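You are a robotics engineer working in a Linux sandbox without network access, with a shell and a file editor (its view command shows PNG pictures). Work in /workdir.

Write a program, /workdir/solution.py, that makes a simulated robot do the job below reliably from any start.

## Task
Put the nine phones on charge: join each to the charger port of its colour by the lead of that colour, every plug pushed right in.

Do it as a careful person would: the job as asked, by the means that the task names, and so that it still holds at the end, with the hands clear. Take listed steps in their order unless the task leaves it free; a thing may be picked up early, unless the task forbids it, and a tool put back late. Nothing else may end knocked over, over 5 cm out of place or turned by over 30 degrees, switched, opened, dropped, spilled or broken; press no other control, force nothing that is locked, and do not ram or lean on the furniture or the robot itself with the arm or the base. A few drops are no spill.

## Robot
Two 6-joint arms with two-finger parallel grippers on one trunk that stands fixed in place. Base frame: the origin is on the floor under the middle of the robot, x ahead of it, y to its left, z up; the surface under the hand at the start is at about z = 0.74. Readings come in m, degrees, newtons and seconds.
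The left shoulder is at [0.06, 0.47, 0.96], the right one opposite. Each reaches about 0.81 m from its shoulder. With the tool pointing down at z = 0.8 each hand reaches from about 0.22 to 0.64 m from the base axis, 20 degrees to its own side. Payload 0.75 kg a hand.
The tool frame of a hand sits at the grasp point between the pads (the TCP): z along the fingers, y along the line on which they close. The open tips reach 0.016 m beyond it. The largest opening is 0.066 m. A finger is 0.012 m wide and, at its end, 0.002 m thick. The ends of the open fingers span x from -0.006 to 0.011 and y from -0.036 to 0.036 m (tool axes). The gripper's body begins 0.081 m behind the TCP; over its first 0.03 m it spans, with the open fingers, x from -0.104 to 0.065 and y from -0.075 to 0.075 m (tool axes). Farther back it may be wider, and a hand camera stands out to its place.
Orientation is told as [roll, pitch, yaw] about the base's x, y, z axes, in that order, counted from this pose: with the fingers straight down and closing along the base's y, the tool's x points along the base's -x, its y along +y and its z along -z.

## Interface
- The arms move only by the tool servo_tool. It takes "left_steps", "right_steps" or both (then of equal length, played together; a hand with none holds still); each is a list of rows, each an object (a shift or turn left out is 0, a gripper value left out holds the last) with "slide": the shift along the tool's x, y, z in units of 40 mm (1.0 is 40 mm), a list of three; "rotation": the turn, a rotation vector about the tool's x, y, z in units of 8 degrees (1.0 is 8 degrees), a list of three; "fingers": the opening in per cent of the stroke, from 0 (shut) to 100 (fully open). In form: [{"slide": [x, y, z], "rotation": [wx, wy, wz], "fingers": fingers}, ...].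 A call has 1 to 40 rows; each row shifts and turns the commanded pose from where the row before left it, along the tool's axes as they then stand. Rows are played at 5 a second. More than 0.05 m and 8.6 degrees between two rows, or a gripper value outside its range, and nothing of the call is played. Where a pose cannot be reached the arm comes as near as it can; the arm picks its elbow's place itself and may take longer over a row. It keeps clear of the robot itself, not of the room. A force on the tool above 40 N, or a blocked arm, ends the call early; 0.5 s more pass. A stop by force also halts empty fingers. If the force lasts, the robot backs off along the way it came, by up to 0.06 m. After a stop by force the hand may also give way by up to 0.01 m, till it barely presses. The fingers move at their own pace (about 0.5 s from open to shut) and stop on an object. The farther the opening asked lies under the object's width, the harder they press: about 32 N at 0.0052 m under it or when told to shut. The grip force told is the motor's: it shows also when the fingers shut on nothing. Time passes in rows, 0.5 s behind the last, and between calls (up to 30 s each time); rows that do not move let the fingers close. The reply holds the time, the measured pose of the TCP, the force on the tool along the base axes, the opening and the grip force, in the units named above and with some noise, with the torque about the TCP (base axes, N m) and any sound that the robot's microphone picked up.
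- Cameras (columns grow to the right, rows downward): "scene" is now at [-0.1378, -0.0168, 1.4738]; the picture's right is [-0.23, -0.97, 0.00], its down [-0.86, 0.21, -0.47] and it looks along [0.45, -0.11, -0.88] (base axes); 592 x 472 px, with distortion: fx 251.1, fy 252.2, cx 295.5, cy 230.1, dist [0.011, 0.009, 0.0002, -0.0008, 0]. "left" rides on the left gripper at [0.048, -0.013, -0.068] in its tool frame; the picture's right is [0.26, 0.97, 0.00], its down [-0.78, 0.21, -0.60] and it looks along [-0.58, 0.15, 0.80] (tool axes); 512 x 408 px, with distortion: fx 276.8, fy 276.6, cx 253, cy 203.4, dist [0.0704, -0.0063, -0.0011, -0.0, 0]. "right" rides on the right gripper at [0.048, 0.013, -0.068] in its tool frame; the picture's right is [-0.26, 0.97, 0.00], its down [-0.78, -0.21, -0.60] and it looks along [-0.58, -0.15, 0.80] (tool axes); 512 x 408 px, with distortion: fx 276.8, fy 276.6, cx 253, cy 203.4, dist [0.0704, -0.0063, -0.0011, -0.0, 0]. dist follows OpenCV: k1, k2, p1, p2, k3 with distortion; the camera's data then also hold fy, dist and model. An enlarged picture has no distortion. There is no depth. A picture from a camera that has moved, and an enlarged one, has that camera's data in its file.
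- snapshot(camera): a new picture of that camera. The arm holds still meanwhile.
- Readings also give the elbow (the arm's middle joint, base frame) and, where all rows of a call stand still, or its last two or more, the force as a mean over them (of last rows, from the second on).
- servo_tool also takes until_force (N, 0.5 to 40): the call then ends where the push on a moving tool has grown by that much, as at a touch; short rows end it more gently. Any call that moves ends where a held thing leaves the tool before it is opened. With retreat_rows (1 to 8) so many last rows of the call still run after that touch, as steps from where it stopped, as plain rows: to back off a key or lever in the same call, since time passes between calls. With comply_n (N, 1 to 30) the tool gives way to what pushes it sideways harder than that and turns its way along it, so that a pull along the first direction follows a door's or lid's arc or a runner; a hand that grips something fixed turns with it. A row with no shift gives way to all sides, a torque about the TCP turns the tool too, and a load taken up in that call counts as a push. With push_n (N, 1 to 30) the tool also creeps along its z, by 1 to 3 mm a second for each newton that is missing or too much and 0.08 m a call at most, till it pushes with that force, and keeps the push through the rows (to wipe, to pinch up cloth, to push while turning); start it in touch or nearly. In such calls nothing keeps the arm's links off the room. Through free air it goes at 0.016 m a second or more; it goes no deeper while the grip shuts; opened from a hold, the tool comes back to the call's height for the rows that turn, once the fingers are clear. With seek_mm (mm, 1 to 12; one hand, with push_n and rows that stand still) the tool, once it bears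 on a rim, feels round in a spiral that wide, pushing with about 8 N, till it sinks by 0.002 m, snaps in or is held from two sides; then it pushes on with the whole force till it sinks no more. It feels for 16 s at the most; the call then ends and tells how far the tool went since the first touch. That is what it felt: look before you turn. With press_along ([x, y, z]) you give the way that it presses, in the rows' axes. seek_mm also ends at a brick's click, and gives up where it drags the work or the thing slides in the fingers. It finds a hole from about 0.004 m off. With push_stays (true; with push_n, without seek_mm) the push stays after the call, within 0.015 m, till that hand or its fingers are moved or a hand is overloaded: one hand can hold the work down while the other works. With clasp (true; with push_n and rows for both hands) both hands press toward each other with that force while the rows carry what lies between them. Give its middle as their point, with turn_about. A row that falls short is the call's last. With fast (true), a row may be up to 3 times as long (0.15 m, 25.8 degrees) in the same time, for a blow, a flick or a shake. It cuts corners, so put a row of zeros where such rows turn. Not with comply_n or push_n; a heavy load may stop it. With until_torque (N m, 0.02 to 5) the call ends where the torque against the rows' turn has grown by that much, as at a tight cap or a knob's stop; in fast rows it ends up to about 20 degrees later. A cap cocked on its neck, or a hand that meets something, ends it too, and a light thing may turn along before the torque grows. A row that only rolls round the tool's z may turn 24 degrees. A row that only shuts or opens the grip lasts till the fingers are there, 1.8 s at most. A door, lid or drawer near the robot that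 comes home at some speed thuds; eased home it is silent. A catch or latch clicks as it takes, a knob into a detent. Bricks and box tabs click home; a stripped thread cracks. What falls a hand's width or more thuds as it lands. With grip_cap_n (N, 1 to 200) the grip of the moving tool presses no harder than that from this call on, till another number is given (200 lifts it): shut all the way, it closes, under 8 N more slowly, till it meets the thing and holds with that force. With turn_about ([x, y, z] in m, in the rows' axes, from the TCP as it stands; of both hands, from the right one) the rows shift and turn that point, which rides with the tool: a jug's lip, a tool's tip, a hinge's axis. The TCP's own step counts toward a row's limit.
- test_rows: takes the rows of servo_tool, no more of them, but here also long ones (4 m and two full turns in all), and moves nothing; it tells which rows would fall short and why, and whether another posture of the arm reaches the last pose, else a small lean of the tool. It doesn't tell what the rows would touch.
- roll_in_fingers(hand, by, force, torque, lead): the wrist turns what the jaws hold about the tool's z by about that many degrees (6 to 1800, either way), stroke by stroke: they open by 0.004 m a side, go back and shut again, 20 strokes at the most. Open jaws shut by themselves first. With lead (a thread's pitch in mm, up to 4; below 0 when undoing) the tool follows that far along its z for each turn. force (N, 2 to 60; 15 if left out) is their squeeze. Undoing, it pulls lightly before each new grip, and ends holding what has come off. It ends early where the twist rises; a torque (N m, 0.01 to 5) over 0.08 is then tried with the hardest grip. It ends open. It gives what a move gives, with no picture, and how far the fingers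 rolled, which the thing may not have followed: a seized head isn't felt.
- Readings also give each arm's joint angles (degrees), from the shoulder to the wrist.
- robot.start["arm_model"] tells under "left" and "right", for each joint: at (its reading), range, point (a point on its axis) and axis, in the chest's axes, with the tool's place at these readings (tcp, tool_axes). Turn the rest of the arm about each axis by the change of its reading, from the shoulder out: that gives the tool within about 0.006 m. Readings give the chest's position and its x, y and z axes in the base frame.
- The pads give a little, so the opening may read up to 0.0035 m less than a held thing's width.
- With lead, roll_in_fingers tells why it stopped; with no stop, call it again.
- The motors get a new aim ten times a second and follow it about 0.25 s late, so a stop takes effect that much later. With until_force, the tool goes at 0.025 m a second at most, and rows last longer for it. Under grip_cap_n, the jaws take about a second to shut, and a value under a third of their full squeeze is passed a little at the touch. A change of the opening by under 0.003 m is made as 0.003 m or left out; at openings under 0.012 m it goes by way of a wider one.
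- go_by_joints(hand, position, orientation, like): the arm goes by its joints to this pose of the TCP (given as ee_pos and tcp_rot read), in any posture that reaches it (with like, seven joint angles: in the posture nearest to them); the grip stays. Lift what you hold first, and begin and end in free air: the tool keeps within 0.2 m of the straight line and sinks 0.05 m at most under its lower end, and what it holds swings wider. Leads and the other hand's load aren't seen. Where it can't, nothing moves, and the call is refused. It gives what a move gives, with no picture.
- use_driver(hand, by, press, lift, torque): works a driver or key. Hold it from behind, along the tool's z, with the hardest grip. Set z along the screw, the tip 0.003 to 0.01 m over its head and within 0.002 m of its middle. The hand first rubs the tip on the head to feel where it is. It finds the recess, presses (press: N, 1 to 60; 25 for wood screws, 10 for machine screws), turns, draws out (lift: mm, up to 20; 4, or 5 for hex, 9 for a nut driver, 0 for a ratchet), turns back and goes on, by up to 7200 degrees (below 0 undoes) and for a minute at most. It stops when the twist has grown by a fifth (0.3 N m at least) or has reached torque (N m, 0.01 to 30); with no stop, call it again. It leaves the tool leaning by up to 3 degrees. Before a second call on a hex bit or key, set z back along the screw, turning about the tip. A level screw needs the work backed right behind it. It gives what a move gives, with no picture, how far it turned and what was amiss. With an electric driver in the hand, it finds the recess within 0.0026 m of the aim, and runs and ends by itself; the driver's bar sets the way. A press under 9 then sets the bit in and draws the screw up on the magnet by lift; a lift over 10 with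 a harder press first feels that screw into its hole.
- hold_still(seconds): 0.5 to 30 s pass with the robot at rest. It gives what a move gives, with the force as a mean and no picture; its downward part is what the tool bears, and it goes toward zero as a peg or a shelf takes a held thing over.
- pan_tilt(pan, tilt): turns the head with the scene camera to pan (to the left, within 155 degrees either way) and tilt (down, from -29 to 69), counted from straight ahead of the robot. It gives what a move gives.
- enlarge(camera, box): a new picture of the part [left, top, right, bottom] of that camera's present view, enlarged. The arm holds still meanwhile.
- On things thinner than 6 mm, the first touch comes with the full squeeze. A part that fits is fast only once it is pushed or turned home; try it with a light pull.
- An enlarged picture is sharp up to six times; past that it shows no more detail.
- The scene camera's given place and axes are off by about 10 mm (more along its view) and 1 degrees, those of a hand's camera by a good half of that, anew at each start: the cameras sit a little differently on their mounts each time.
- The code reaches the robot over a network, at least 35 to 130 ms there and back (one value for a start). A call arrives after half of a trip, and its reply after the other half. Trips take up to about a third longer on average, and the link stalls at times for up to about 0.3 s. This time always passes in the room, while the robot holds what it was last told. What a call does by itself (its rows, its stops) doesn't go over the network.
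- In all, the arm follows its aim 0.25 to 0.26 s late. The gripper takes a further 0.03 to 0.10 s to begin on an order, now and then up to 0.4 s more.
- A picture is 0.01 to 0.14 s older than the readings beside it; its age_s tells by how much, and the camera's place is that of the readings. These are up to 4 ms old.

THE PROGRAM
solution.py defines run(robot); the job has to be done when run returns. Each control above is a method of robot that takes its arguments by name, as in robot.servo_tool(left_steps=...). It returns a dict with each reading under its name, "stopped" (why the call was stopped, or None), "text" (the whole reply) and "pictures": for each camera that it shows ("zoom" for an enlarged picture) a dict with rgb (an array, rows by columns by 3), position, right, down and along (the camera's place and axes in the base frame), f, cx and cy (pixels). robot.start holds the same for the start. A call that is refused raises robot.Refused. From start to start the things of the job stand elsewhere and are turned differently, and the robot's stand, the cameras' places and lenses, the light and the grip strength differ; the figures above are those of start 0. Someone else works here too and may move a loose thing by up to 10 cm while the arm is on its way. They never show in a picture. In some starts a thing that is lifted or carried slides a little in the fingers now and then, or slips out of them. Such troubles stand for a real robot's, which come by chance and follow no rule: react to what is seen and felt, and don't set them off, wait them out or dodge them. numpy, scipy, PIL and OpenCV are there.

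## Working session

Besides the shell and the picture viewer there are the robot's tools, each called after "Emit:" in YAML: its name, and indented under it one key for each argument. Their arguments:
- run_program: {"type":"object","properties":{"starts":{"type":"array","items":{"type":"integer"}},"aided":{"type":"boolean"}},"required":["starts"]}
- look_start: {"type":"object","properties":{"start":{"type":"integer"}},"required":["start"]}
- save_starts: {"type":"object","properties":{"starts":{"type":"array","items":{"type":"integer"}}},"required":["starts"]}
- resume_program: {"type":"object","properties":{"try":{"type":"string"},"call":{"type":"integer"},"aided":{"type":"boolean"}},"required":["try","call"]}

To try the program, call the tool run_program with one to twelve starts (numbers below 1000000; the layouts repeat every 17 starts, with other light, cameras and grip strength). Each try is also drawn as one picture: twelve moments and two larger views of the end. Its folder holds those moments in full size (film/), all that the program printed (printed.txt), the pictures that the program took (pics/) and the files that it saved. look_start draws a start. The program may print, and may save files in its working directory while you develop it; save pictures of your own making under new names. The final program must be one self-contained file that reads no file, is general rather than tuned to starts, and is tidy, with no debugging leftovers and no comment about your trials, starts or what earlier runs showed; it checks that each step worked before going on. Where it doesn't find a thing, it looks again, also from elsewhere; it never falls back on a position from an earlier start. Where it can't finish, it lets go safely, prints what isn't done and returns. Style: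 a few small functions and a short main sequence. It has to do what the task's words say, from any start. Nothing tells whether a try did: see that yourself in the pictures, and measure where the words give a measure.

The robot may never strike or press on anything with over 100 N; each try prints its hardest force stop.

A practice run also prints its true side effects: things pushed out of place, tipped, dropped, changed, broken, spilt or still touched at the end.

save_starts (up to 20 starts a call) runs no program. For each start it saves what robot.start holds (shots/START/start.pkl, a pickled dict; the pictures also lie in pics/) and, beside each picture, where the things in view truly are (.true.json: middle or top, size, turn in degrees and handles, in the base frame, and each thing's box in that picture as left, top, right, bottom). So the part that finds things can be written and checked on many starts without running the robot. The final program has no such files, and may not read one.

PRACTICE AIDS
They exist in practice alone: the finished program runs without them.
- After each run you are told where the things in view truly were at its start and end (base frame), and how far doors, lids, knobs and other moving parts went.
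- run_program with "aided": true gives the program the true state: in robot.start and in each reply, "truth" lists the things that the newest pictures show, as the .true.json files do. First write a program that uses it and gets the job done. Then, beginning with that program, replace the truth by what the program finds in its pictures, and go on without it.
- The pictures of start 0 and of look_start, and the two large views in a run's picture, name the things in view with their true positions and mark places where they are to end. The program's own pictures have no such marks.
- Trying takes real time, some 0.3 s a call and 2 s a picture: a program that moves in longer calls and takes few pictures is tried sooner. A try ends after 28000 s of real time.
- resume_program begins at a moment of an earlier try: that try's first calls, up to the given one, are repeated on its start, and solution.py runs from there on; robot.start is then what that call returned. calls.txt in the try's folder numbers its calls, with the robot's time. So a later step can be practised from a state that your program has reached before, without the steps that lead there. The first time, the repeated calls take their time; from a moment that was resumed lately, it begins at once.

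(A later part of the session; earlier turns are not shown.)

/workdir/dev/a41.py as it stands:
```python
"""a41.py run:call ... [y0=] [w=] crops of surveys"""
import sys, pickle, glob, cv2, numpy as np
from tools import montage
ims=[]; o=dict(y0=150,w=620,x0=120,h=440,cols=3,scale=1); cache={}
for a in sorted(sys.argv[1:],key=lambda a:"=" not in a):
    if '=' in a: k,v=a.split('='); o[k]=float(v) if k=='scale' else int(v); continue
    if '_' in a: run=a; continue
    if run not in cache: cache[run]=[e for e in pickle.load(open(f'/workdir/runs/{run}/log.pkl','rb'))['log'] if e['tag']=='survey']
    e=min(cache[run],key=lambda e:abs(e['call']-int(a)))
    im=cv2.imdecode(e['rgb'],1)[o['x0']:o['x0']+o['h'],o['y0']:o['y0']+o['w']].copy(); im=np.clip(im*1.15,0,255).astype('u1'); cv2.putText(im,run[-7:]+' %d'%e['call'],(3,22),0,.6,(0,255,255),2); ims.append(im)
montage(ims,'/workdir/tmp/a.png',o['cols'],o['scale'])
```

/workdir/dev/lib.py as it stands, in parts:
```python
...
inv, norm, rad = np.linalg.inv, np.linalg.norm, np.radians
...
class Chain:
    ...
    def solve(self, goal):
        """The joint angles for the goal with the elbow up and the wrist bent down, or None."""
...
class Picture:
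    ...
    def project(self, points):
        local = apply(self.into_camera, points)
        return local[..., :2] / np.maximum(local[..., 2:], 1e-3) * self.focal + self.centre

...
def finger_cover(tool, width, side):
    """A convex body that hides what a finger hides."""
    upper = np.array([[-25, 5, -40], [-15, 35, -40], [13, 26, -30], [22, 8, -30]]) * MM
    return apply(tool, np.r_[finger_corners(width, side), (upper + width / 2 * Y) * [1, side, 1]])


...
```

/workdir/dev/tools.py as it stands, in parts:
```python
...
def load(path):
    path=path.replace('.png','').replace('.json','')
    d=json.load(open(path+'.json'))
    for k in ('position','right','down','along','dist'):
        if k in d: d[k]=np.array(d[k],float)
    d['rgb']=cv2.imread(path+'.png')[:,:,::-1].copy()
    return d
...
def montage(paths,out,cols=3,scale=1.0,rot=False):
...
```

```bash
cd /workdir; grep -E "fingers|view" runs/036_start99/log.txt | head -14 | cut -c1-220; awk '$1>=604 && $1<=700' runs/036_start99/log.txt | grep -v " gap " | cut -c1-170; cat dev/show2.py
```

```text
15    fingers 1.0 [ 2.34 -0.66  4.31] [(np.float64(0.91), array([ 2.57, -0.83,  4.19])), (np.float64(0.85), array([ 2.18, -0.76,  5.08]))]
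18 left view 0 7 7 0.07527179558954293 [ 0.12  0.1   0.12 -0.34  0.29 -2.75] [477.97  32.07 761.  ] 0.35146208990157146
20 left view 0 7 14 0.11569470115316254 [ 0.23  0.18  0.33 -0.93  0.34 -1.83] [478.25  33.86 761.  ] 0.6546600336244782
22 left view 25 6 20 0.1677402247243763 [ 0.18 -0.05  0.58 -0.74  0.46 -2.09] [477.25  35.88 761.  ] 0.49858658614841234
24 left view -30 6 20 0.3411090553152517 [ 0.16  0.09  0.53 -0.96  0.75 -1.87] [477.17  37.78 761.  ] 0.4371653685950592
30    fingers 1.0 [ 8.99 -4.32  3.16] [(np.float64(0.82), array([ 8.9 , -4.58,  3.05])), (np.float64(0.78), array([ 9.72, -3.64,  0.32]))]
33 right view 0 5 5 0.12525763701156423 [-0.06 -0.05 -0.02  2.69  0.22  1.04] [475.44  34.37 761.  ] 0.16058851895333112
35 right view 0 6 11 0.19768492558099368 [ 0.01  0.12  0.28  1.73 -0.19  2.13] [477.45  33.42 761.  ] -0.005597138879981163
37 right view 25 5 16 0.2402416415293613 [ 0.04 -0.11  0.55  2.01 -0.31  2.06] [475.91  33.23 761.  ] -0.1184809112607424
39 right view -30 9 18 0.6084057938791756 [-0.15  0.16  0.3   1.81 -0.15  1.7 ] [476.25  32.09 761.  ] 0.4505199456714208
670 TROUBLE the port for the orange small plug is not in view
700 TROUBLE the port for the orange small plug is not in view
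730 TROUBLE the port for the orange small plug is not in view
759 TROUBLE the port for the orange small plug is not in view
604    fit 1.0 [-1.46 -0.57 -0.41  2.    0.62  0.53]
604 === JOIN orange 723.8 687.8
611 locate orange {'large plug': (array([ 213.89, -446.14]), -6), 'small plug': (array([ 204.87, -501.04]), -6)}
614    fit 1.0 [-1.34  0.07 -0.01  0.12  8.01 -1.38]
614    spot 0.9 [-3.33 -1.88 -0.01]
614   pick right 30 [ 210.54 -448.    -17.  ] [ 0.57  7.99 -7.82]
616    fit 1.0 [ 0.27 -0.18  0.2   0.02 -0.05  0.09]
618    at grip [-0.17  0.43  0.02 -0.21 -0.02 -0.1 ] [1.4, 0.7, 3.3]
626    held 0.99 [-0.09 -0.26  0.8  -0.01 -0.18 -0.15] 0.0149
628    port 0.8 0.85 [-0.26 -0.07  0.05  0.01  0.01 -0.  ] nose [-21.44   6.95   0.07]
630    port 0.67 0.87 [-0.11 -0.06  0.07  0.01  0.01 -0.  ] nose [-12.68   1.74   0.04]
639    press 5 [ 2.01 -0.24  0.56] [-11.2, -13.0, 3.9] 0
640    press 9 [3.69 0.35 0.31] [-16.3, -13.3, 3.0] 0
641    press 13 [4.52 0.49 0.45] [-15.4, -5.8, 3.5] 0
642    press 17 [5.21 0.21 0.54] [-20.3, -8.7, 3.2] 0
643   TEXT 769.1 heard: snap
643    press 21 [9.58 0.16 0.43] [-23.5, -10.2, 0.7] 1
644    IN [9.48 0.16 0.33] [-0.3  0. ] 0.5
647    fit 1.0 [-0.72 -0.17 -0.37 -0.34  0.94 -0.6 ]
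651 locate orange {'small plug': (array([ -63.36, -174.38]), -48)}
654    fit 1.0 [-0.74  1.03  0.71 -0.18 -0.16  1.4 ]
654    spot 0.88 [-3.79  0.19  0.71]
654   pick right 35 [ -67.15 -174.16  -17.01] [ -0.23  -0.07 -47.05]
656    fit 1.0 [-0.42 -0.06 -0.28  0.12 -0.03  0.1 ]
659    at grip [-0.41  1.35 -0.36 -0.01  0.03  0.22] [4.8, 9.4, -5.1]
664    held 0.92 [ 0.94 -0.2   1.82  0.01  0.06 -0.17] 0.0109
666    port not found 0.28
668    port not found 0.37
670    port not found 0.26
670 TROUBLE the port for the orange small plug is not in view
677 === JOIN orange 728.4 808.7
680 locate orange {'small plug': (array([ -27.56, -125.07]), -18)}
683    fit 1.0 [ 0.36  1.   -0.34 -0.25  0.24  2.21]
683    spot 0.9 [-2.38  0.77 -0.34]
683   pick right 35 [ -29.93 -124.28  -18.07] [ -0.21   0.28 -16.24]
685    fit 0.99 [-0.09  0.61  0.21  0.22  0.03  0.12]
689    at grip [-2.08 -0.3   0.68 -0.05  0.    0.46] [-4.8, -7.3, 3.2]
694    held 0.83 [ 0.03 -0.11  1.29 -0.05 -0.38 -0.16] 0.0109
696    port not found 0.26
698    port not found 0.37
700    port not found 0.26
700 TROUBLE the port for the orange small plug is not in view
"""show2.py RUN_startN calls RUN_startM calls ... : montage of logged pictures with the last fits drawn"""
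import sys, pickle, cv2, numpy as np, glob
from tools import montage
opts=dict(a.split('=') for a in sys.argv[1:] if '=' in a); ims=[]
for a in sys.argv[1:]:
    if '=' in a: continue
    if '_' in a:
        run=glob.glob('/workdir/runs/'+a+'*')[0]; log=pickle.load(open(run+'/log.pkl','rb'))['log']; pics={e['call']:e for e in log if e['tag']=='pic'}; continue
    for c in [c for c in pics if int(a.split('-')[0])<=c<=int(a.split('-')[1])] if '-' in a else [max(c for c in pics if c<=int(a))]:
        e=pics[c]; im=cv2.imdecode(e['pic']['rgb'],1); im=np.clip(im*float(opts.get('gain',1.3)),0,255).astype('u1')
        F=[f for f in log if f['tag']=='fit' and f['pic']==c]
        for f in ([max(F,key=lambda f:f['share'])] if F and opts.get('all')!='1' else F) if opts.get('fits','1')=='1' else []:
            for u,v in zip(f['px'],f['found']):
                cv2.circle(im,tuple((u*16).astype(int)),20,(0,255,0) if np.linalg.norm(u-v)<1.5 else (255,0,255),-1,cv2.LINE_AA,4)
        if e['cam']!='scene': im=im[::-1,::-1].copy()
        cv2.putText(im,run.split('start')[1]+':'+str(c),(3,22),0,.8,(0,255,255),2); ims.append(im)
montage(ims,'/workdir/tmp/a.png',int(opts.get('cols',4)),float(opts.get('scale',.75)))
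```

```bash
cd /workdir/dev; python show2.py 036_start99 29 30 37 39 628 630 664 666 668 670 856 858 cols=4 scale=0.7 gain=1.0
```

```text
(no output)
```

View /workdir/tmp/a.png

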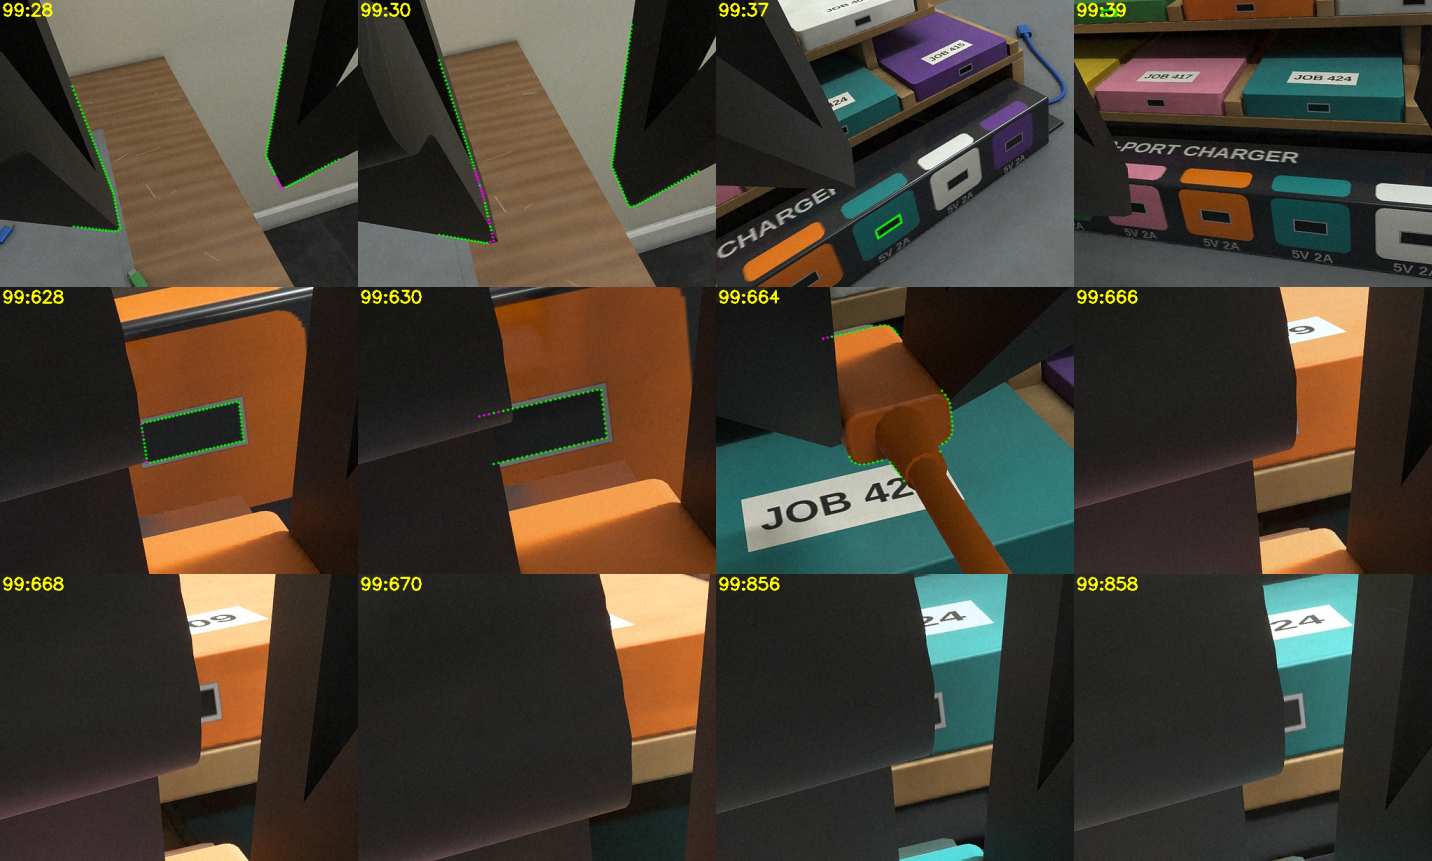

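```bash
cd /workdir/dev; cat > a45.py <<'E'
"""covers drawn on pictures: a45.py RUN calls..."""
import sys, pickle, cv2, numpy as np, glob
from lib import *
from tools import montage
ims=[]
for a in sys.argv[1:]:
    if '_' in a:
        run=glob.glob('/workdir/runs/'+a+'*')[0]; log=pickle.load(open(run+'/log.pkl','rb'))['log']; pics={e['call']:e for e in log if e['tag']=='pic'}; cams={e['call']:e for e in log if e['tag']=='cam'}; continue
    c=max(c for c in pics if c<=int(a)); e=pics[c]; im=cv2.imdecode(e['pic']['rgb'],1); im=np.clip(im*1.6,0,255).astype('u1')
    P=Picture({**e['pic'],'rgb':im},cams[c]['pose'],1); T=cams[c]['tool']; w=cams[c]['width']
    for side in (1,-1):
        cv2.polylines(im,[cv2.convexHull(P.project(finger_cover(T,w,side)).round().astype(np.int32))],True,(0,255,0),1)
    im=im[::-1,::-1].copy(); cv2.putText(im,run.split('start')[1]+':'+str(c),(3,22),0,.8,(0,255,255),2); ims.append(im)
    print(c, (inv(T)@cams[c]['pose'])[:3,3].round(4))
montage(ims,'/workdir/tmp/a.png',4,.7)
E
grep -E " port " ../runs/036_start99/log.txt | sed -n '1,4p'; grep -E " port " ../runs/036_start95/log.txt | sed -n '3,4p;7,8p;23,24p'
python a45.py 036_start99 30 630 664 666 668 858 $(grep -E " port " ../runs/036_start99/log.txt | sed -n '3,4p' | cut -d' ' -f1) 036_start95 $(grep -E " port " ../runs/036_start95/log.txt | sed -n '7,8p;23,24p'| cut -d' ' -f1)
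```

```text
185    port 1.0 0.93 [ 0.5  -1.58  0.16  0.   -0.02  0.01] nose [-22.79  -3.5   -1.84]
187    port 1.0 0.89 [ 0.46 -0.51 -0.42 -0.05 -0.04  0.03] nose [-14.31  -2.4   -1.92]
220    port 1.0 0.88 [-0.23 -0.41  1.   -0.01 -0.    0.  ] nose [-23.86  -4.28  -2.74]
222    port 1.0 0.88 [-0.29 -0.54 -0.04 -0.02 -0.02  0.01] nose [-13.95  -2.77  -1.92]
298    port 1.0 1.0 [-0.25 -0.05 -0.12  0.02 -0.04  0.01] nose [-26.25  -2.13  -6.19]
300    port 1.0 1.0 [-0.09 -0.37 -0.06  0.02 -0.07  0.02] nose [-13.54  -3.55   0.5 ]
400    port 1.0 1.0 [-0.44 -0.01  0.51  0.04 -0.03  0.01] nose [-23.68  -3.29  -5.29]
402    port 1.0 1.0 [-0.79 -0.08  0.37  0.03 -0.03  0.02] nose [-13.32  -3.2    1.3 ]
781    port 1.0 0.87 [ 0.32  0.05  1.29 -0.12 -0.02 -0.  ] nose [-23.53   5.53  -4.57]
783    port 0.71 0.93 [ 0.41 -0.4  -0.03 -0.12 -0.01  0.01] nose [-14.75   2.08  -1.27]
30 [ 0.0469  0.0134 -0.0675]
630 [ 0.0376  0.0178 -0.0698]
664 [ 0.0376  0.0178 -0.0698]
666 [ 0.0376  0.0178 -0.0698]
668 [ 0.0376  0.0178 -0.0698]
858 [ 0.0376  0.0178 -0.0698]
220 [ 0.0456 -0.0102 -0.0725]
222 [ 0.0456 -0.0102 -0.0725]
400 [ 0.0409 -0.0115 -0.0641]
402 [ 0.0409 -0.0115 -0.0641]
781 [ 0.0476  0.0166 -0.0743]
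783 [ 0.0476  0.0166 -0.0743]
```

View /workdir/tmp/a.png

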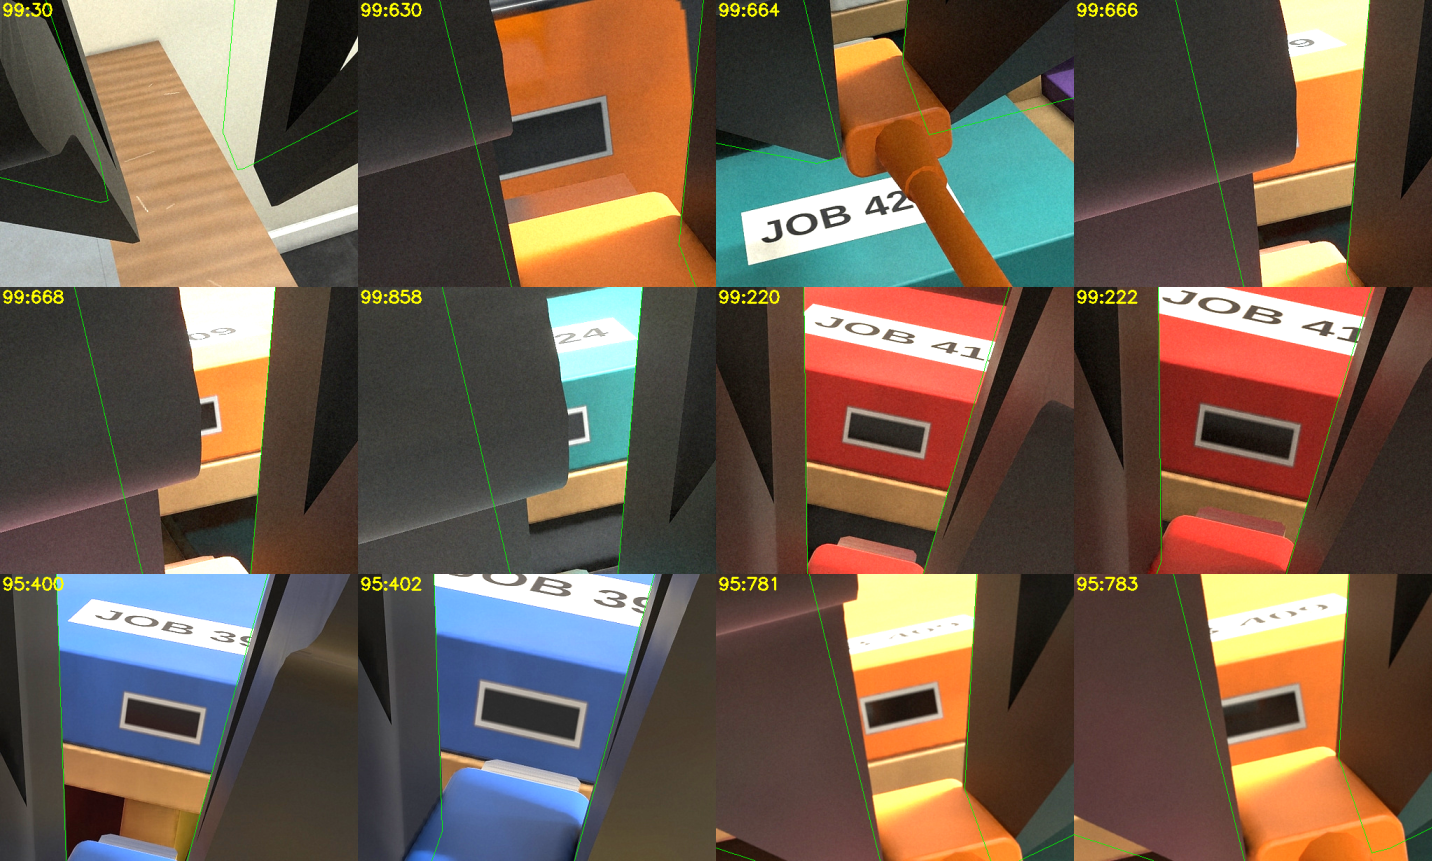

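```bash
cd /workdir/dev; cat > a46.py <<'E'
import sys, pickle, cv2, numpy as np, glob
from lib import *
np.set_printoptions(precision=1,suppress=True)
cache={}
def ray(run,c,x,y):
    if run not in cache:
        log=pickle.load(open(f'/workdir/runs/036_start{run}/log.pkl','rb'))['log']; cache[run]={e['call']:e for e in log if e['tag']=='pic'},{e['call']:e for e in log if e['tag']=='cam'}
    p,cam=cache[run][0][c]['pic'],cache[run][1][c]; seat=inv(cam['tool'])@cam['pose']
    u,v=511-x/.7,407-y/.7; d=seat[:3,:3]@[(u-p['cx'])/p['f'],(v-p['cy'])/p['f'],1]
    return (seat[:3,3]-cam['width']/2*Y)*1e3,d/norm(d)
def meet(rays):
    A=sum(np.eye(3)-np.outer(d,d) for o,d in rays); b=sum((np.eye(3)-np.outer(d,d))@o for o,d in rays); p=np.linalg.solve(A,b)
    return p,[norm(np.cross(p-o,d)).round(2) for o,d in rays]
print(meet([ray(99,666,222,161),ray(99,630,154,131),ray(99,668,200,187),ray(95,781,141,26)]))
def line(rays):
    def f(v):
        a,b=np.r_[v[:2],0],np.r_[v[2:],-40]; n=[np.cross(b-a,d) for o,d in rays]
        return [ (o-a)@k/norm(k) for (o,d),k in zip(rays,n)]
    r=least_squares(f,[6,0,20,2]); return r.x,r.fun.round(2)
print(line([ray(99,666,178,175),ray(99,666,188,286),ray(99,630,138,138),ray(99,630,163,286),ray(95,781,122,31),ray(95,781,166,286),ray(95,783,118,0),ray(95,783,174,286),ray(99,668,158,200),ray(99,668,164,286)]))
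for r in (ray(99,666,194,0),ray(99,630,129,0),ray(99,666,0,215),ray(99,630,0,175),ray(95,781,0,60),ray(99,666,222,161)):
    print([ (r[0]+r[1]*(x-r[0][0])/r[1][0]) for x in (15,20,25)])
E
python a46.py
```

```text
(array([ 21. ,   5.9, -45.3]), [np.float64(0.08), np.float64(0.27), np.float64(0.04), np.float64(0.33)])
(array([ 6.8,  1.5, 12.8,  5.3]), array([ 0. , -0. ,  0. ,  0. , -0.1,  0.1,  0.1, -0.1, -0. ,  0. ]))
[array([ 15. ,   5.1, -46.1]), array([ 20. ,   6.7, -51.3]), array([ 25. ,   8.3, -56.6])]
[array([ 15. ,   5.4, -43.6]), array([ 20. ,   6.5, -49.4]), array([ 25. ,   7.6, -55.1])]
[array([ 15. ,  13.1, -35.9]), array([ 20. ,  12.9, -43.4]), array([ 25. ,  12.8, -50.9])]
[array([ 15. ,  10.2, -35.9]), array([ 20. ,  10.2, -43.4]), array([ 25. ,  10.3, -50.9])]
[array([ 15. ,  11.2, -38.3]), array([ 20. ,  11.2, -43.8]), array([ 25. ,  11.2, -49.3])]
[array([ 15. ,   3.6, -36.3]), array([ 20. ,   5.5, -43.7]), array([ 25. ,   7.5, -51.1])]
```

```bash
cd /workdir; f() { echo "--- $1 $2-$3"; awk -v a=$2 -v b=$3 '$1>=a && $1<=b' runs/036_start$1/log.txt | grep -vE " gap | fit " | cut -c1-150; }; f 100 150 232; f 100 715 830; f 100 999 1030
```

```text
--- 100 150-232
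162 locate teal {'large plug': (array([  58.71, -371.28]), -12), 'small plug': (array([  48.71, -418.06]), -12)}
168 locate white {'large plug': (array([-55.52,  76.53]), -30), 'small plug': (array([-78.4 ,  40.04]), -30)}
168 relay white [-0.15  0.01] 31.6 large plug  [-55.52  76.53] -30 -> [-60. -15.] 0
171    spot 0.76 [ 1.4  -2.26 -2.54]
171   pick left 25 [-54.15  74.24 -19.52] [ -0.     0.24 -27.55]
175    at grip [-0.67  1.   -0.06  0.04 -0.24 -0.28] [-4.0, 5.0, 3.6]
188 locate white {'large plug': (array([-60.11, -13.14]), -6), 'small plug': (array([-66.29, -69.06]), -12)}
188 relay white [-0.15  0.01] 6.9 large plug  [-60.11 -13.14] -6 -> [ -30. -450.] 0
191    spot 0.74 [ 3.03 -2.21 -4.65]
191 TROUBLE no grip fits
195 === JOIN red 266.2 278.9
201 locate white {'large plug': (array([-60.11, -13.14]), -6), 'small plug': (array([-66.29, -69.06]), -12)}
201 relay white [-0.15  0.19] 9.9 large plug  [-60.11 -13.14] -6 -> [ -30. -450.] 0
204    spot 0.75 [ 3.19 -2.4  -4.98]
204 TROUBLE no grip fits
205 === JOIN red 266.2 297.2
211 locate white {'large plug': (array([-60.11, -13.14]), -6), 'small plug': (array([-66.29, -69.06]), -12)}
211 relay white [-0.15  0.19] 12.9 large plug  [-60.11 -13.14] -6 -> [ -30. -450.] 0
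214    spot 0.74 [ 3.11 -2.27 -4.75]
214 TROUBLE no grip fits
215 === JOIN red 266.2 311.1
221 locate white {'large plug': (array([-60.11, -13.14]), -6), 'small plug': (array([-66.29, -69.06]), -12)}
221 relay white [-0.15  0.19] 8.5 cable  [-204.39  -28.  ] -77 -> [-170. -471.] -90
223    cable 196 [0.64 3.74 0.  ]
225    cable 84 [0.46 4.35 0.  ]
228    at grip [-1.61  1.72  6.12 -0.21  0.27 -0.39] [-3.0, -5.1, 1.0]
--- 100 715-830
718 locate orange {'large plug': (array([ 146.33, -450.86]), 48)}
721    spot 0.78 [-5.96 12.45  1.24]
722    spot 0.6 [ 54.9  -27.11   7.12]
724    spot 0.78 [-5.95 12.48  1.24]
725    spot 0.7 [ 79.85 -13.86 -11.68]
728    spot 0.81 [ 5.87  1.71 -7.47]
728   pick right 30 [ 232.03 -463.17  -36.13] [-0.26  0.06 28.35]
734    at grip [-6.83 -3.48 -6.85  0.22 -0.71 -0.04] [-15.3, -2.5, 18.8]
734 TROUBLE something is in the way beside the orange large plug
735 === JOIN orange 850.6 867.7
741 locate orange {'large plug': (array([ 146.33, -450.86]), 48)}
744    spot 0.79 [-4.63 13.72  0.42]
745    spot 0.59 [ 68.43 -22.62  -7.32]
747    spot 0.79 [  6.99  23.85 -11.36]
748    spot 0.7 [ 58.46 -25.45   5.27]
748 TROUBLE the orange large plug is not where it was
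749 === JOIN orange 850.6 877.0
755 locate orange {'large plug': (array([ 146.33, -450.86]), 48)}
758    spot 0.77 [-6.24 12.59  1.16]
759    spot 0.59 [ 62.69 -23.78   1.3 ]
761    spot 0.77 [-5.82 13.09  0.67]
762    spot 0.7 [ 79.41 -17.57  -9.95]
762 TROUBLE the orange large plug is not where it was
763 === JOIN orange 850.6 886.6
769 locate orange {'large plug': (array([ 146.33, -450.86]), 48)}
769 relay orange None 2.6 cable  [  82.98 -552.37] -28 -> [-200. -156.] -90
771    cable 198 [-1.36 13.77  0.  ]
773    cable 111 [-1.63 14.97  0.  ]
776    at grip [ 2.92  5.38  4.16 -0.21  0.04 -0.78] [0.7, -0.3, 1.4]
789 locate orange {'large plug': (array([ -74.  , -139.45]), -24), 'small plug': (array([ -64.07, -191.  ]), 0)}
789 relay orange None 2.9 cable  [-201.05 -159.62] 106 -> [-200. -141.] 90
791    cable 225 [-1.   -4.61  0.  ]
793    cable 107 [-1.17 -4.52  0.  ]
796    at grip [ 1.59  0.45  2.08 -0.12  0.06  0.03] [-0.5, 0.0, -0.4]
809 locate orange {'large plug': (array([ -67.14, -157.44]), -36), 'small plug': (array([ -86.56, -220.07]), -18)}
809 relay orange None 3.4 cable  [-203.76 -146.83] 93 -> [-200. -141.] 90
811    cable 260 [-0.11 -4.48  0.  ]
813    cable 94 [-0.02 -3.75  0.  ]
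816    at grip [ 1.78  0.21  2.08 -0.04  0.38  0.26] [0.5, -0.6, -0.2]
829 locate orange {'large plug': (array([ -64.52, -143.47]), -30), 'small plug': (array([ -95.4 , -232.96]), -30)}
--- 100 999-1030
999 === JOIN white 850.6 1157.9
1006 locate white {'large plug': (array([ -35.11, -468.14]), -6), 'small plug': (array([ -39.07, -516.  ]), 0)}
1006 relay white None 2.7 cable  [-178.95 -482.84] -77 -> [-200. -216.] -90
1008    cable 129 [-1.47  8.74  0.  ]
1010    cable 76 [-1.61  8.86  0.  ]
1012   TEXT 1171.4 stopped in row 2 (right hand): the force on the tool passed its limit at 44 N (the readings are from after the stop); the commanded
1012 STOPPED stopped in row 2 (right hand): the force on the tool passed its limit at 44 N (the readings are from after the stop); the commanded pose 
1013 TROUBLE the right arm was stopped
1014 === JOIN white 850.6 1175.2
1020 locate white {'large plug': (array([ -27.11, -468.14]), -6), 'small plug': (array([ -27.07, -517.  ]), 0)}
1020 relay white None 5.7 cable  [-166.25 -491.14] -59 -> [-200. -216.] -90
1022    cable 146 [-0.14 10.95  0.  ]
1024    cable 51 [-0.21 10.57  0.  ]
1027    at grip [ 0.56  0.7   2.12 -0.07 -0.02 -0.05] [-2.6, 1.0, 3.9]
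```

```bash
cd /workdir/dev; python a41.py 036_start100 43 186 219 718 738 767 790 810 1003 1018 1040 1060 y0=100 w=1100 x0=60 h=540 cols=3 scale=0.48
```

```text
(no output)
```

View /workdir/tmp/a.png

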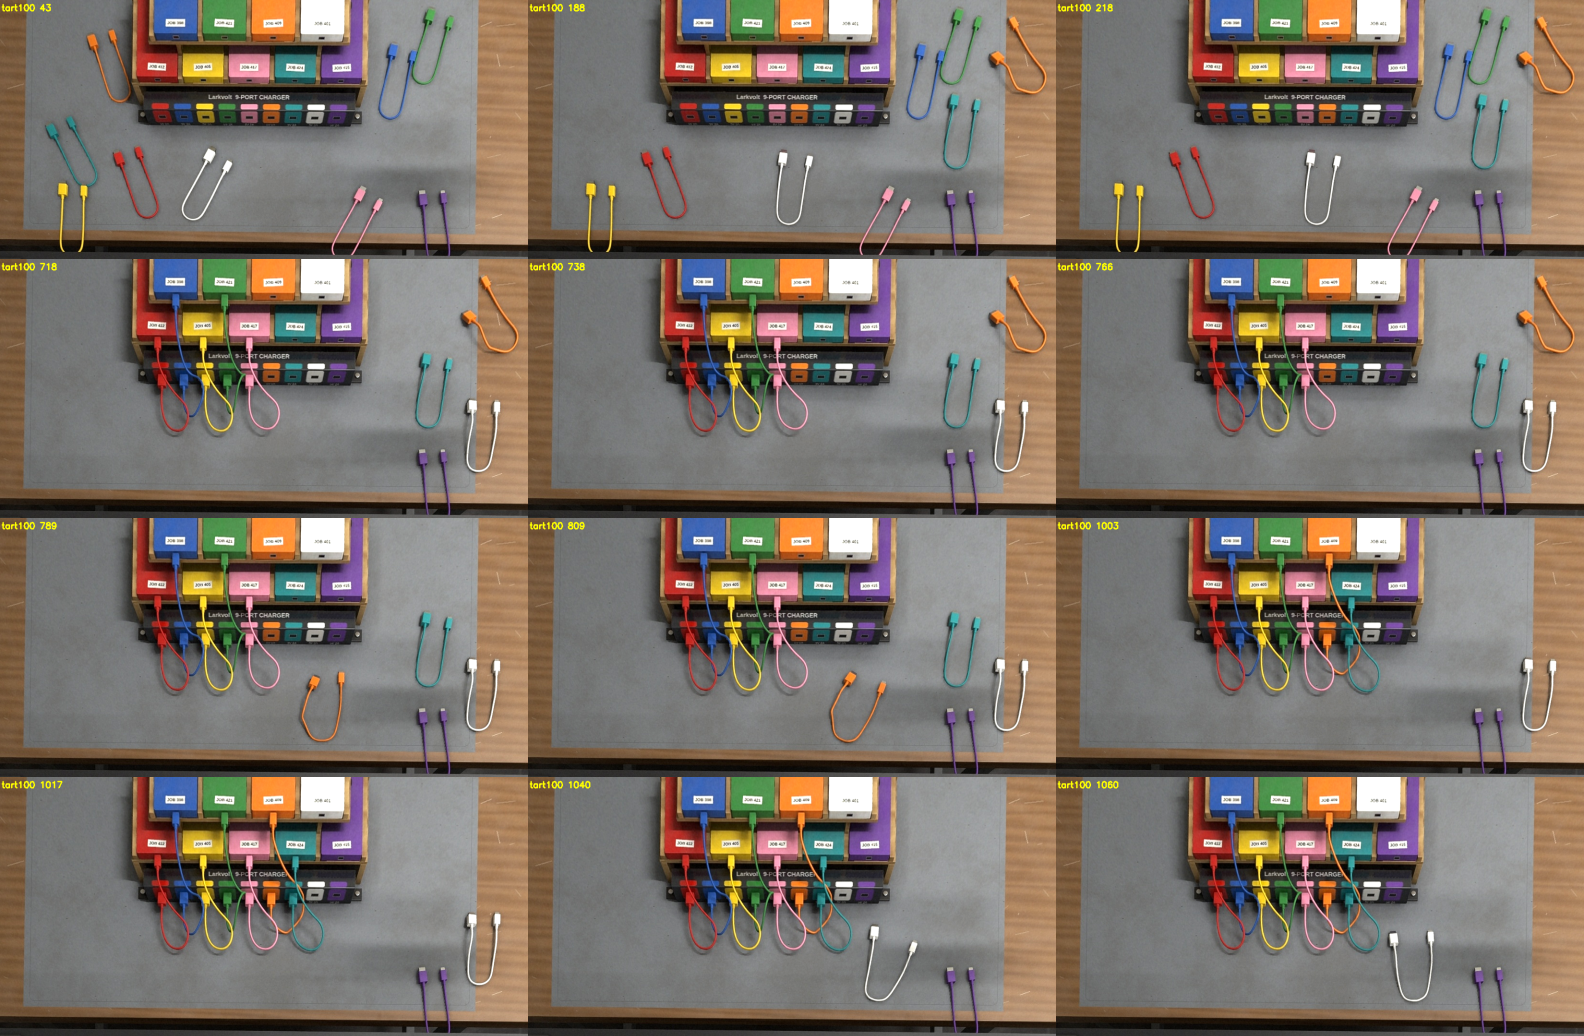

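```bash
cd /workdir; f() { echo "--- $1 $2-$3"; awk -v a=$2 -v b=$3 '$1>=a && $1<=b' runs/036_start$1/log.txt | grep -vE " gap " | cut -c1-150; }; f 100 43 125; f 95 262 290; f 95 983 1016; f 96 43 62;  f 96 409 445; f 96 830 860; grep relay runs/036_start9[56]/log.txt | cut -c6-140
```

```text
--- 100 43-125
49 locate orange {'large plug': (array([182.41, 329.38]), 18), 'small plug': (array([192.44, 287.07]), 18)}
49 relay orange [-0.15  0.01] 31.3 large plug  [182.41 329.38] 18 -> [-60. -15.] 0
52    fit 1.0 [ 5.86  1.49 -5.41  0.01 -0.51  1.45]
52    spot 0.91 [-5.85 -4.9  -5.41]
52   pick left 30 [176.5  324.56 -22.4 ] [ 0.09 -0.5  18.75]
54    fit 1.0 [-1.04 -0.   -0.42  0.04  0.65  0.16]
58    at grip [-1.34  1.77  0.77 -0.16 -0.07 -0.16] [-1.5, 0.9, -1.8]
71 locate orange {'large plug': (array([-61.29, -17.28]), -12), 'small plug': (array([-60.07, -47.  ]), 0)}
71 relay orange [-0.15  0.01] 2.3 large plug  [-61.29 -17.28] -12 -> [ 210. -465.] 0
74    fit 1.0 [ 3.04 -0.82 -3.67  0.09  5.92 -2.23]
74    spot 0.89 [ 2.11 -1.02 -3.67]
74   pick right 30 [-59.18 -18.3  -20.66] [ 0.41  5.91 -8.33]
76    fit 0.99 [-0.24 -0.07 -0.41  0.09  0.01  0.02]
80    at grip [-2.87  1.95 -2.45 -0.22 -0.11  0.5 ] [-3.3, -4.9, -1.7]
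94 locate orange {'large plug': (array([ 191.05, -489.  ]), -180)}
94 relay orange [-0.15  0.01] 3.4 cable  [ 115.8  -466.77] -7 -> [  70. -486.] 90
96    cable 406 [-1.23 10.93  0.  ]
98    cable 81 [-1.76 12.14  0.  ]
101    at grip [-0.04 -3.6   5.54  0.36  0.3   0.56] [-6.4, 0.2, 0.1]
114 locate orange {'large plug': (array([ 146.33, -450.86]), 48)}
120 locate teal {'large plug': (array([ -4.  , 414.45]), 24), 'small plug': (array([ 12.07, 374.04]), 24)}
120 relay teal [-0.15  0.01] 31.6 large plug  [ -4.   414.45] 24 -> [-60. -15.] 0
123    fit 0.99 [ 5.13  1.94 -3.97  0.04 -0.85  3.64]
123    spot 0.89 [-2.04 -8.26 -3.97]
123   pick left 30 [ -6.14 406.22 -20.96] [ 0.21 -0.83 26.94]
125    fit 1.0 [-2.09  1.22 -0.66 -0.02  1.13  0.08]
--- 95 262-290
262    IN [8.8  0.09 0.74] [0.3 0. ] -0.2
265    fit 0.96 [-0.25 -0.12 -0.45 -0.17  0.37 -0.55]
269 locate red {'small plug': (array([-43.97,  56.17]), -36)}
272    fit 1.0 [ 1.93  0.19 -1.98 -0.34 -0.32 -2.3 ]
272    spot 0.86 [ 0.71  0.06 -1.98]
272   pick left 25 [-43.27  56.23 -19.7 ] [ -0.43  -0.2  -37.99]
274    fit 1.0 [ 0.01 -0.13  0.64  0.02  0.44  0.12]
278    at grip [-4.42  1.54 -0.3  -0.11 -0.29 -0.18] [5.6, -4.9, -3.3]
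278 TROUBLE something is in the way beside the red small plug
279 === JOIN red 378.3 291.5
282 locate red {'small plug': (array([-43.97,  56.17]), -36)}
285    fit 1.0 [ 1.44  0.95 -1.79 -0.45 -0.19 -2.28]
285    spot 0.87 [ 0.76 -0.04 -1.79]
285   pick left 20 [-43.21  56.13 -19.52] [ -0.49  -0.05 -37.97]
287    fit 1.0 [0.01 0.16 0.08 0.03 0.3  0.04]
--- 95 983-1016
983    fit 0.62 [ 5.24  0.05 -5.13  0.15  0.28  0.42]
983 === JOIN purple 823.1 1099.1
990 locate purple {'large plug': (array([-134.59, -360.38]), -18), 'small plug': (array([-142.56, -395.07]), -18)}
993    fit 0.96 [-0.52  1.69  1.69 -0.38  0.81  2.08]
993    spot 0.9 [-7.02  0.59  1.69]
993   pick right 30 [-141.6  -359.67  -15.29] [ -0.25   0.87 -16.87]
995    fit 0.96 [ 0.11  0.12 -0.35  0.2  -0.19  0.08]
999    at grip [ 2.31 -0.1  -0.88 -0.18  0.19  0.1 ] [-11.1, -2.6, 17.9]
1000   TEXT 1114.1 stopped in row 1 (right hand): the force on the tool passed its limit at 40 N (the readings are from after the stop); the commanded
1000 STOPPED stopped in row 1 (right hand): the force on the tool passed its limit at 40 N (the readings are from after the stop); the commanded pose 
1001 TROUBLE the right arm was stopped
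1004 === JOIN purple 823.1 1120.8
1010 locate purple {'large plug': (array([-134.59, -361.38]), -18), 'small plug': (array([-143.56, -395.07]), -18)}
1013    fit 0.99 [-0.34  1.41  1.31  0.1   0.69  1.26]
1013    spot 0.9 [-6.94  1.27  1.31]
1013   pick right 25 [-141.51 -360.    -15.68] [  0.21   0.67 -17.68]
1015    fit 0.96 [ 0.53 -0.75 -0.4  -0.14 -0.23 -0.05]
--- 96 43-62
49 locate pink {'large plug': (array([ -45.11, -132.14]), -6), 'small plug': (array([ -51.13, -173.04]), -6)}
49 relay pink [-0.13  0.03] 3.4 large plug  [ -45.11 -132.14] -6 -> [ 180. -450.] 0
52    fit 0.99 [ 1.25 -0.24 -1.55 -0.43  0.44 -0.27]
52    spot 0.88 [-2.77 -0.19 -1.55]
52   pick right 30 [ -47.87 -132.38  -18.53] [-0.41  0.46 -5.36]
54    fit 1.0 [-0.36  0.21 -0.92  0.13 -0.31 -0.03]
58    at grip [-2.84  3.41 -1.25 -0.47 -0.31  0.05] [0.1, 1.7, -0.3]
58 TROUBLE something is in the way beside the pink large plug
--- 96 409-445
409    fit 0.98 [-1.04  0.07  0.25  0.04 -0.    0.26]
409 === JOIN yellow 486.8 409.9
416 locate yellow {'large plug': (array([-138.11,  363.14]), 6), 'small plug': (array([-136.13,  321.04]), 6)}
419    fit 1.0 [ 0.37  0.47 -0.05 -0.51 -0.58  0.2 ]
419    spot 0.91 [-3.68  3.48 -0.05]
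419 TROUBLE no grip fits
420 === JOIN yellow 497.5 409.9
426 locate yellow {'large plug': (array([-138.11,  363.14]), 6), 'small plug': (array([-136.13,  321.04]), 6)}
429    fit 1.0 [ 0.44  0.55 -0.02 -0.3  -0.42  0.26]
429    spot 0.9 [-3.62  3.57 -0.02]
429 TROUBLE no grip fits
430 === JOIN yellow 505.5 409.9
436 locate yellow {'large plug': (array([-138.11,  363.14]), 6), 'small plug': (array([-136.13,  321.04]), 6)}
436 relay yellow None 2.3 cable  [-212.26  312.45] -169 -> [-200.  -21.] 90
438    cable 246 [-0.27 -1.71  0.  ]
440    cable 96 [-0.32 -2.11  0.  ]
443    at grip [ 1.13  2.39  0.16 -0.31  0.22 -0.02] [-5.1, 0.7, 3.1]
--- 96 830-860
832 locate teal {'large plug': (array([ -58.  , -272.45]), -24), 'small plug': (array([ -91.4 , -316.96]), -30)}
835    fit 1.0 [-0.61  0.91 -0.12 -0.37  4.56 -0.36]
835    spot 0.91 [-4.12 -1.76 -0.12]
835   pick right 30 [ -62.09 -274.28  -17.1 ] [  0.56   4.57 -23.44]
837    fit 1.0 [-0.46  0.28 -0.57 -0.02  0.46 -0.09]
841    at grip [-3.85 -0.69  0.07 -0.29 -0.05  0.32] [5.8, 4.2, -5.5]
850    held 0.94 [ 0.42 -0.08  0.87 -0.08  0.04 -0.25] 0.0149
850 TROUBLE the teal large plug sits badly in the fingers
857 === JOIN teal 846.5 961.2
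036_start95/log.txt:49 relay white [-0.14  0.02] 1.7 large plug  [-68.59 -58.62] 18 -> [ 150. -480.] 0
036_start95/log.txt:74 relay orange [-0.14  0.02] 31.3 large plug  [198.95 297.  ] 0 -> [-60. -15.] 0
036_start95/log.txt:96 relay orange [-0.14  0.02] 3.2 large plug  [-59.11 -15.14] -6 -> [ 210. -360.] 0
036_start95/log.txt:124 relay teal [-0.14  0.02] 31.5 large plug  [ 66.41 390.38] 18 -> [-60. -15.] 0
036_start95/log.txt:144 relay teal [-0.14  0.02] 9.0 large plug  [-53.59 -14.38] -18 -> [ -60. -165.] 0
036_start95/log.txt:157 relay teal [-0.14  0.19] 12.0 large plug  [-53.59 -14.38] -18 -> [ -60. -165.] 0
036_start95/log.txt:167 relay teal [-0.14  0.19] 33.0 cable  [-162.07   38.85] -124 -> [-200.  -36.] -90
036_start95/log.txt:187 relay teal [-0.14  0.19] 7.0 cable  [-187.56  -67.84] -61 -> [-230. -501.] -90
036_start95/log.txt:210 relay red None 2.0 cable  [-213.73  250.83] -146 -> [-200.  -21.] -90
036_start95/log.txt:324 relay blue None 1.7 large plug  [ 114.48 -297.47] -30 -> [-60. -30.] 0
036_start95/log.txt:507 relay green None 0.7 large plug  [  35.48 -366.52] 30 -> [-60. -15.] 0
036_start96/log.txt:49 relay pink [-0.13  0.03] 3.4 large plug  [ -45.11 -132.14] -6 -> [ 180. -450.] 0
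036_start96/log.txt:68 relay pink [-0.13  0.03] 5.5 large plug  [ -45.11 -132.14] -6 -> [ 180. -450.] 0
036_start96/log.txt:91 relay white [-0.13  0.03] 9.4 large plug  [-45.29  57.28] 12 -> [ -60. -165.] 0
036_start96/log.txt:104 relay white [-0.13  0.03] 11.7 large plug  [-45.29  57.28] 12 -> [ -60. -165.] 0
036_start96/log.txt:117 relay white [-0.13  0.03] 6.8 cable  [-177.84   10.95] -76 -> [-200. -471.] -90
036_start96/log.txt:140 relay orange [-0.13  0.03] 33.1 large plug  [ 33.41 323.62] -18 -> [-60. -15.] 0
036_start96/log.txt:160 relay orange [-0.13  0.03] 6.9 large plug  [-59.11 -12.14] -6 -> [ -60. -165.] 0
036_start96/log.txt:186 relay teal [-0.13  0.03] 32.8 large plug  [ 35.41 451.62] -18 -> [-60. -15.] 0
036_start96/log.txt:206 relay teal [-0.13  0.03] 9.7 large plug  [-57.29 -14.28] -12 -> [ -60. -270.] 0
036_start96/log.txt:312 relay blue None 0.8 large plug  [ 205.86 -265.56] 36 -> [-60. -15.] 0
036_start96/log.txt:436 relay yellow None 2.3 cable  [-212.26  312.45] -169 -> [-200.  -21.] 90
036_start96/log.txt:538 relay green None 0.6 large plug  [  80.   -331.55] 24 -> [-60. -15.] 0
036_start96/log.txt:950 relay white None 2.4 cable  [-190.86 -466.12] -93 -> [-200. -201.] -90
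036_start96/log.txt:970 relay white None 2.4 cable  [-190.07 -208.04] -77 -> [-200. -201.] -90
036_start96/log.txt:990 relay white None 2.4 cable  [-192.67 -196.15] -91 -> [-200. -201.] -90
036_start96/log.txt:1010 relay white None 2.4 cable  [-190.22 -208.76] -75 -> [-200. -201.] -90
```

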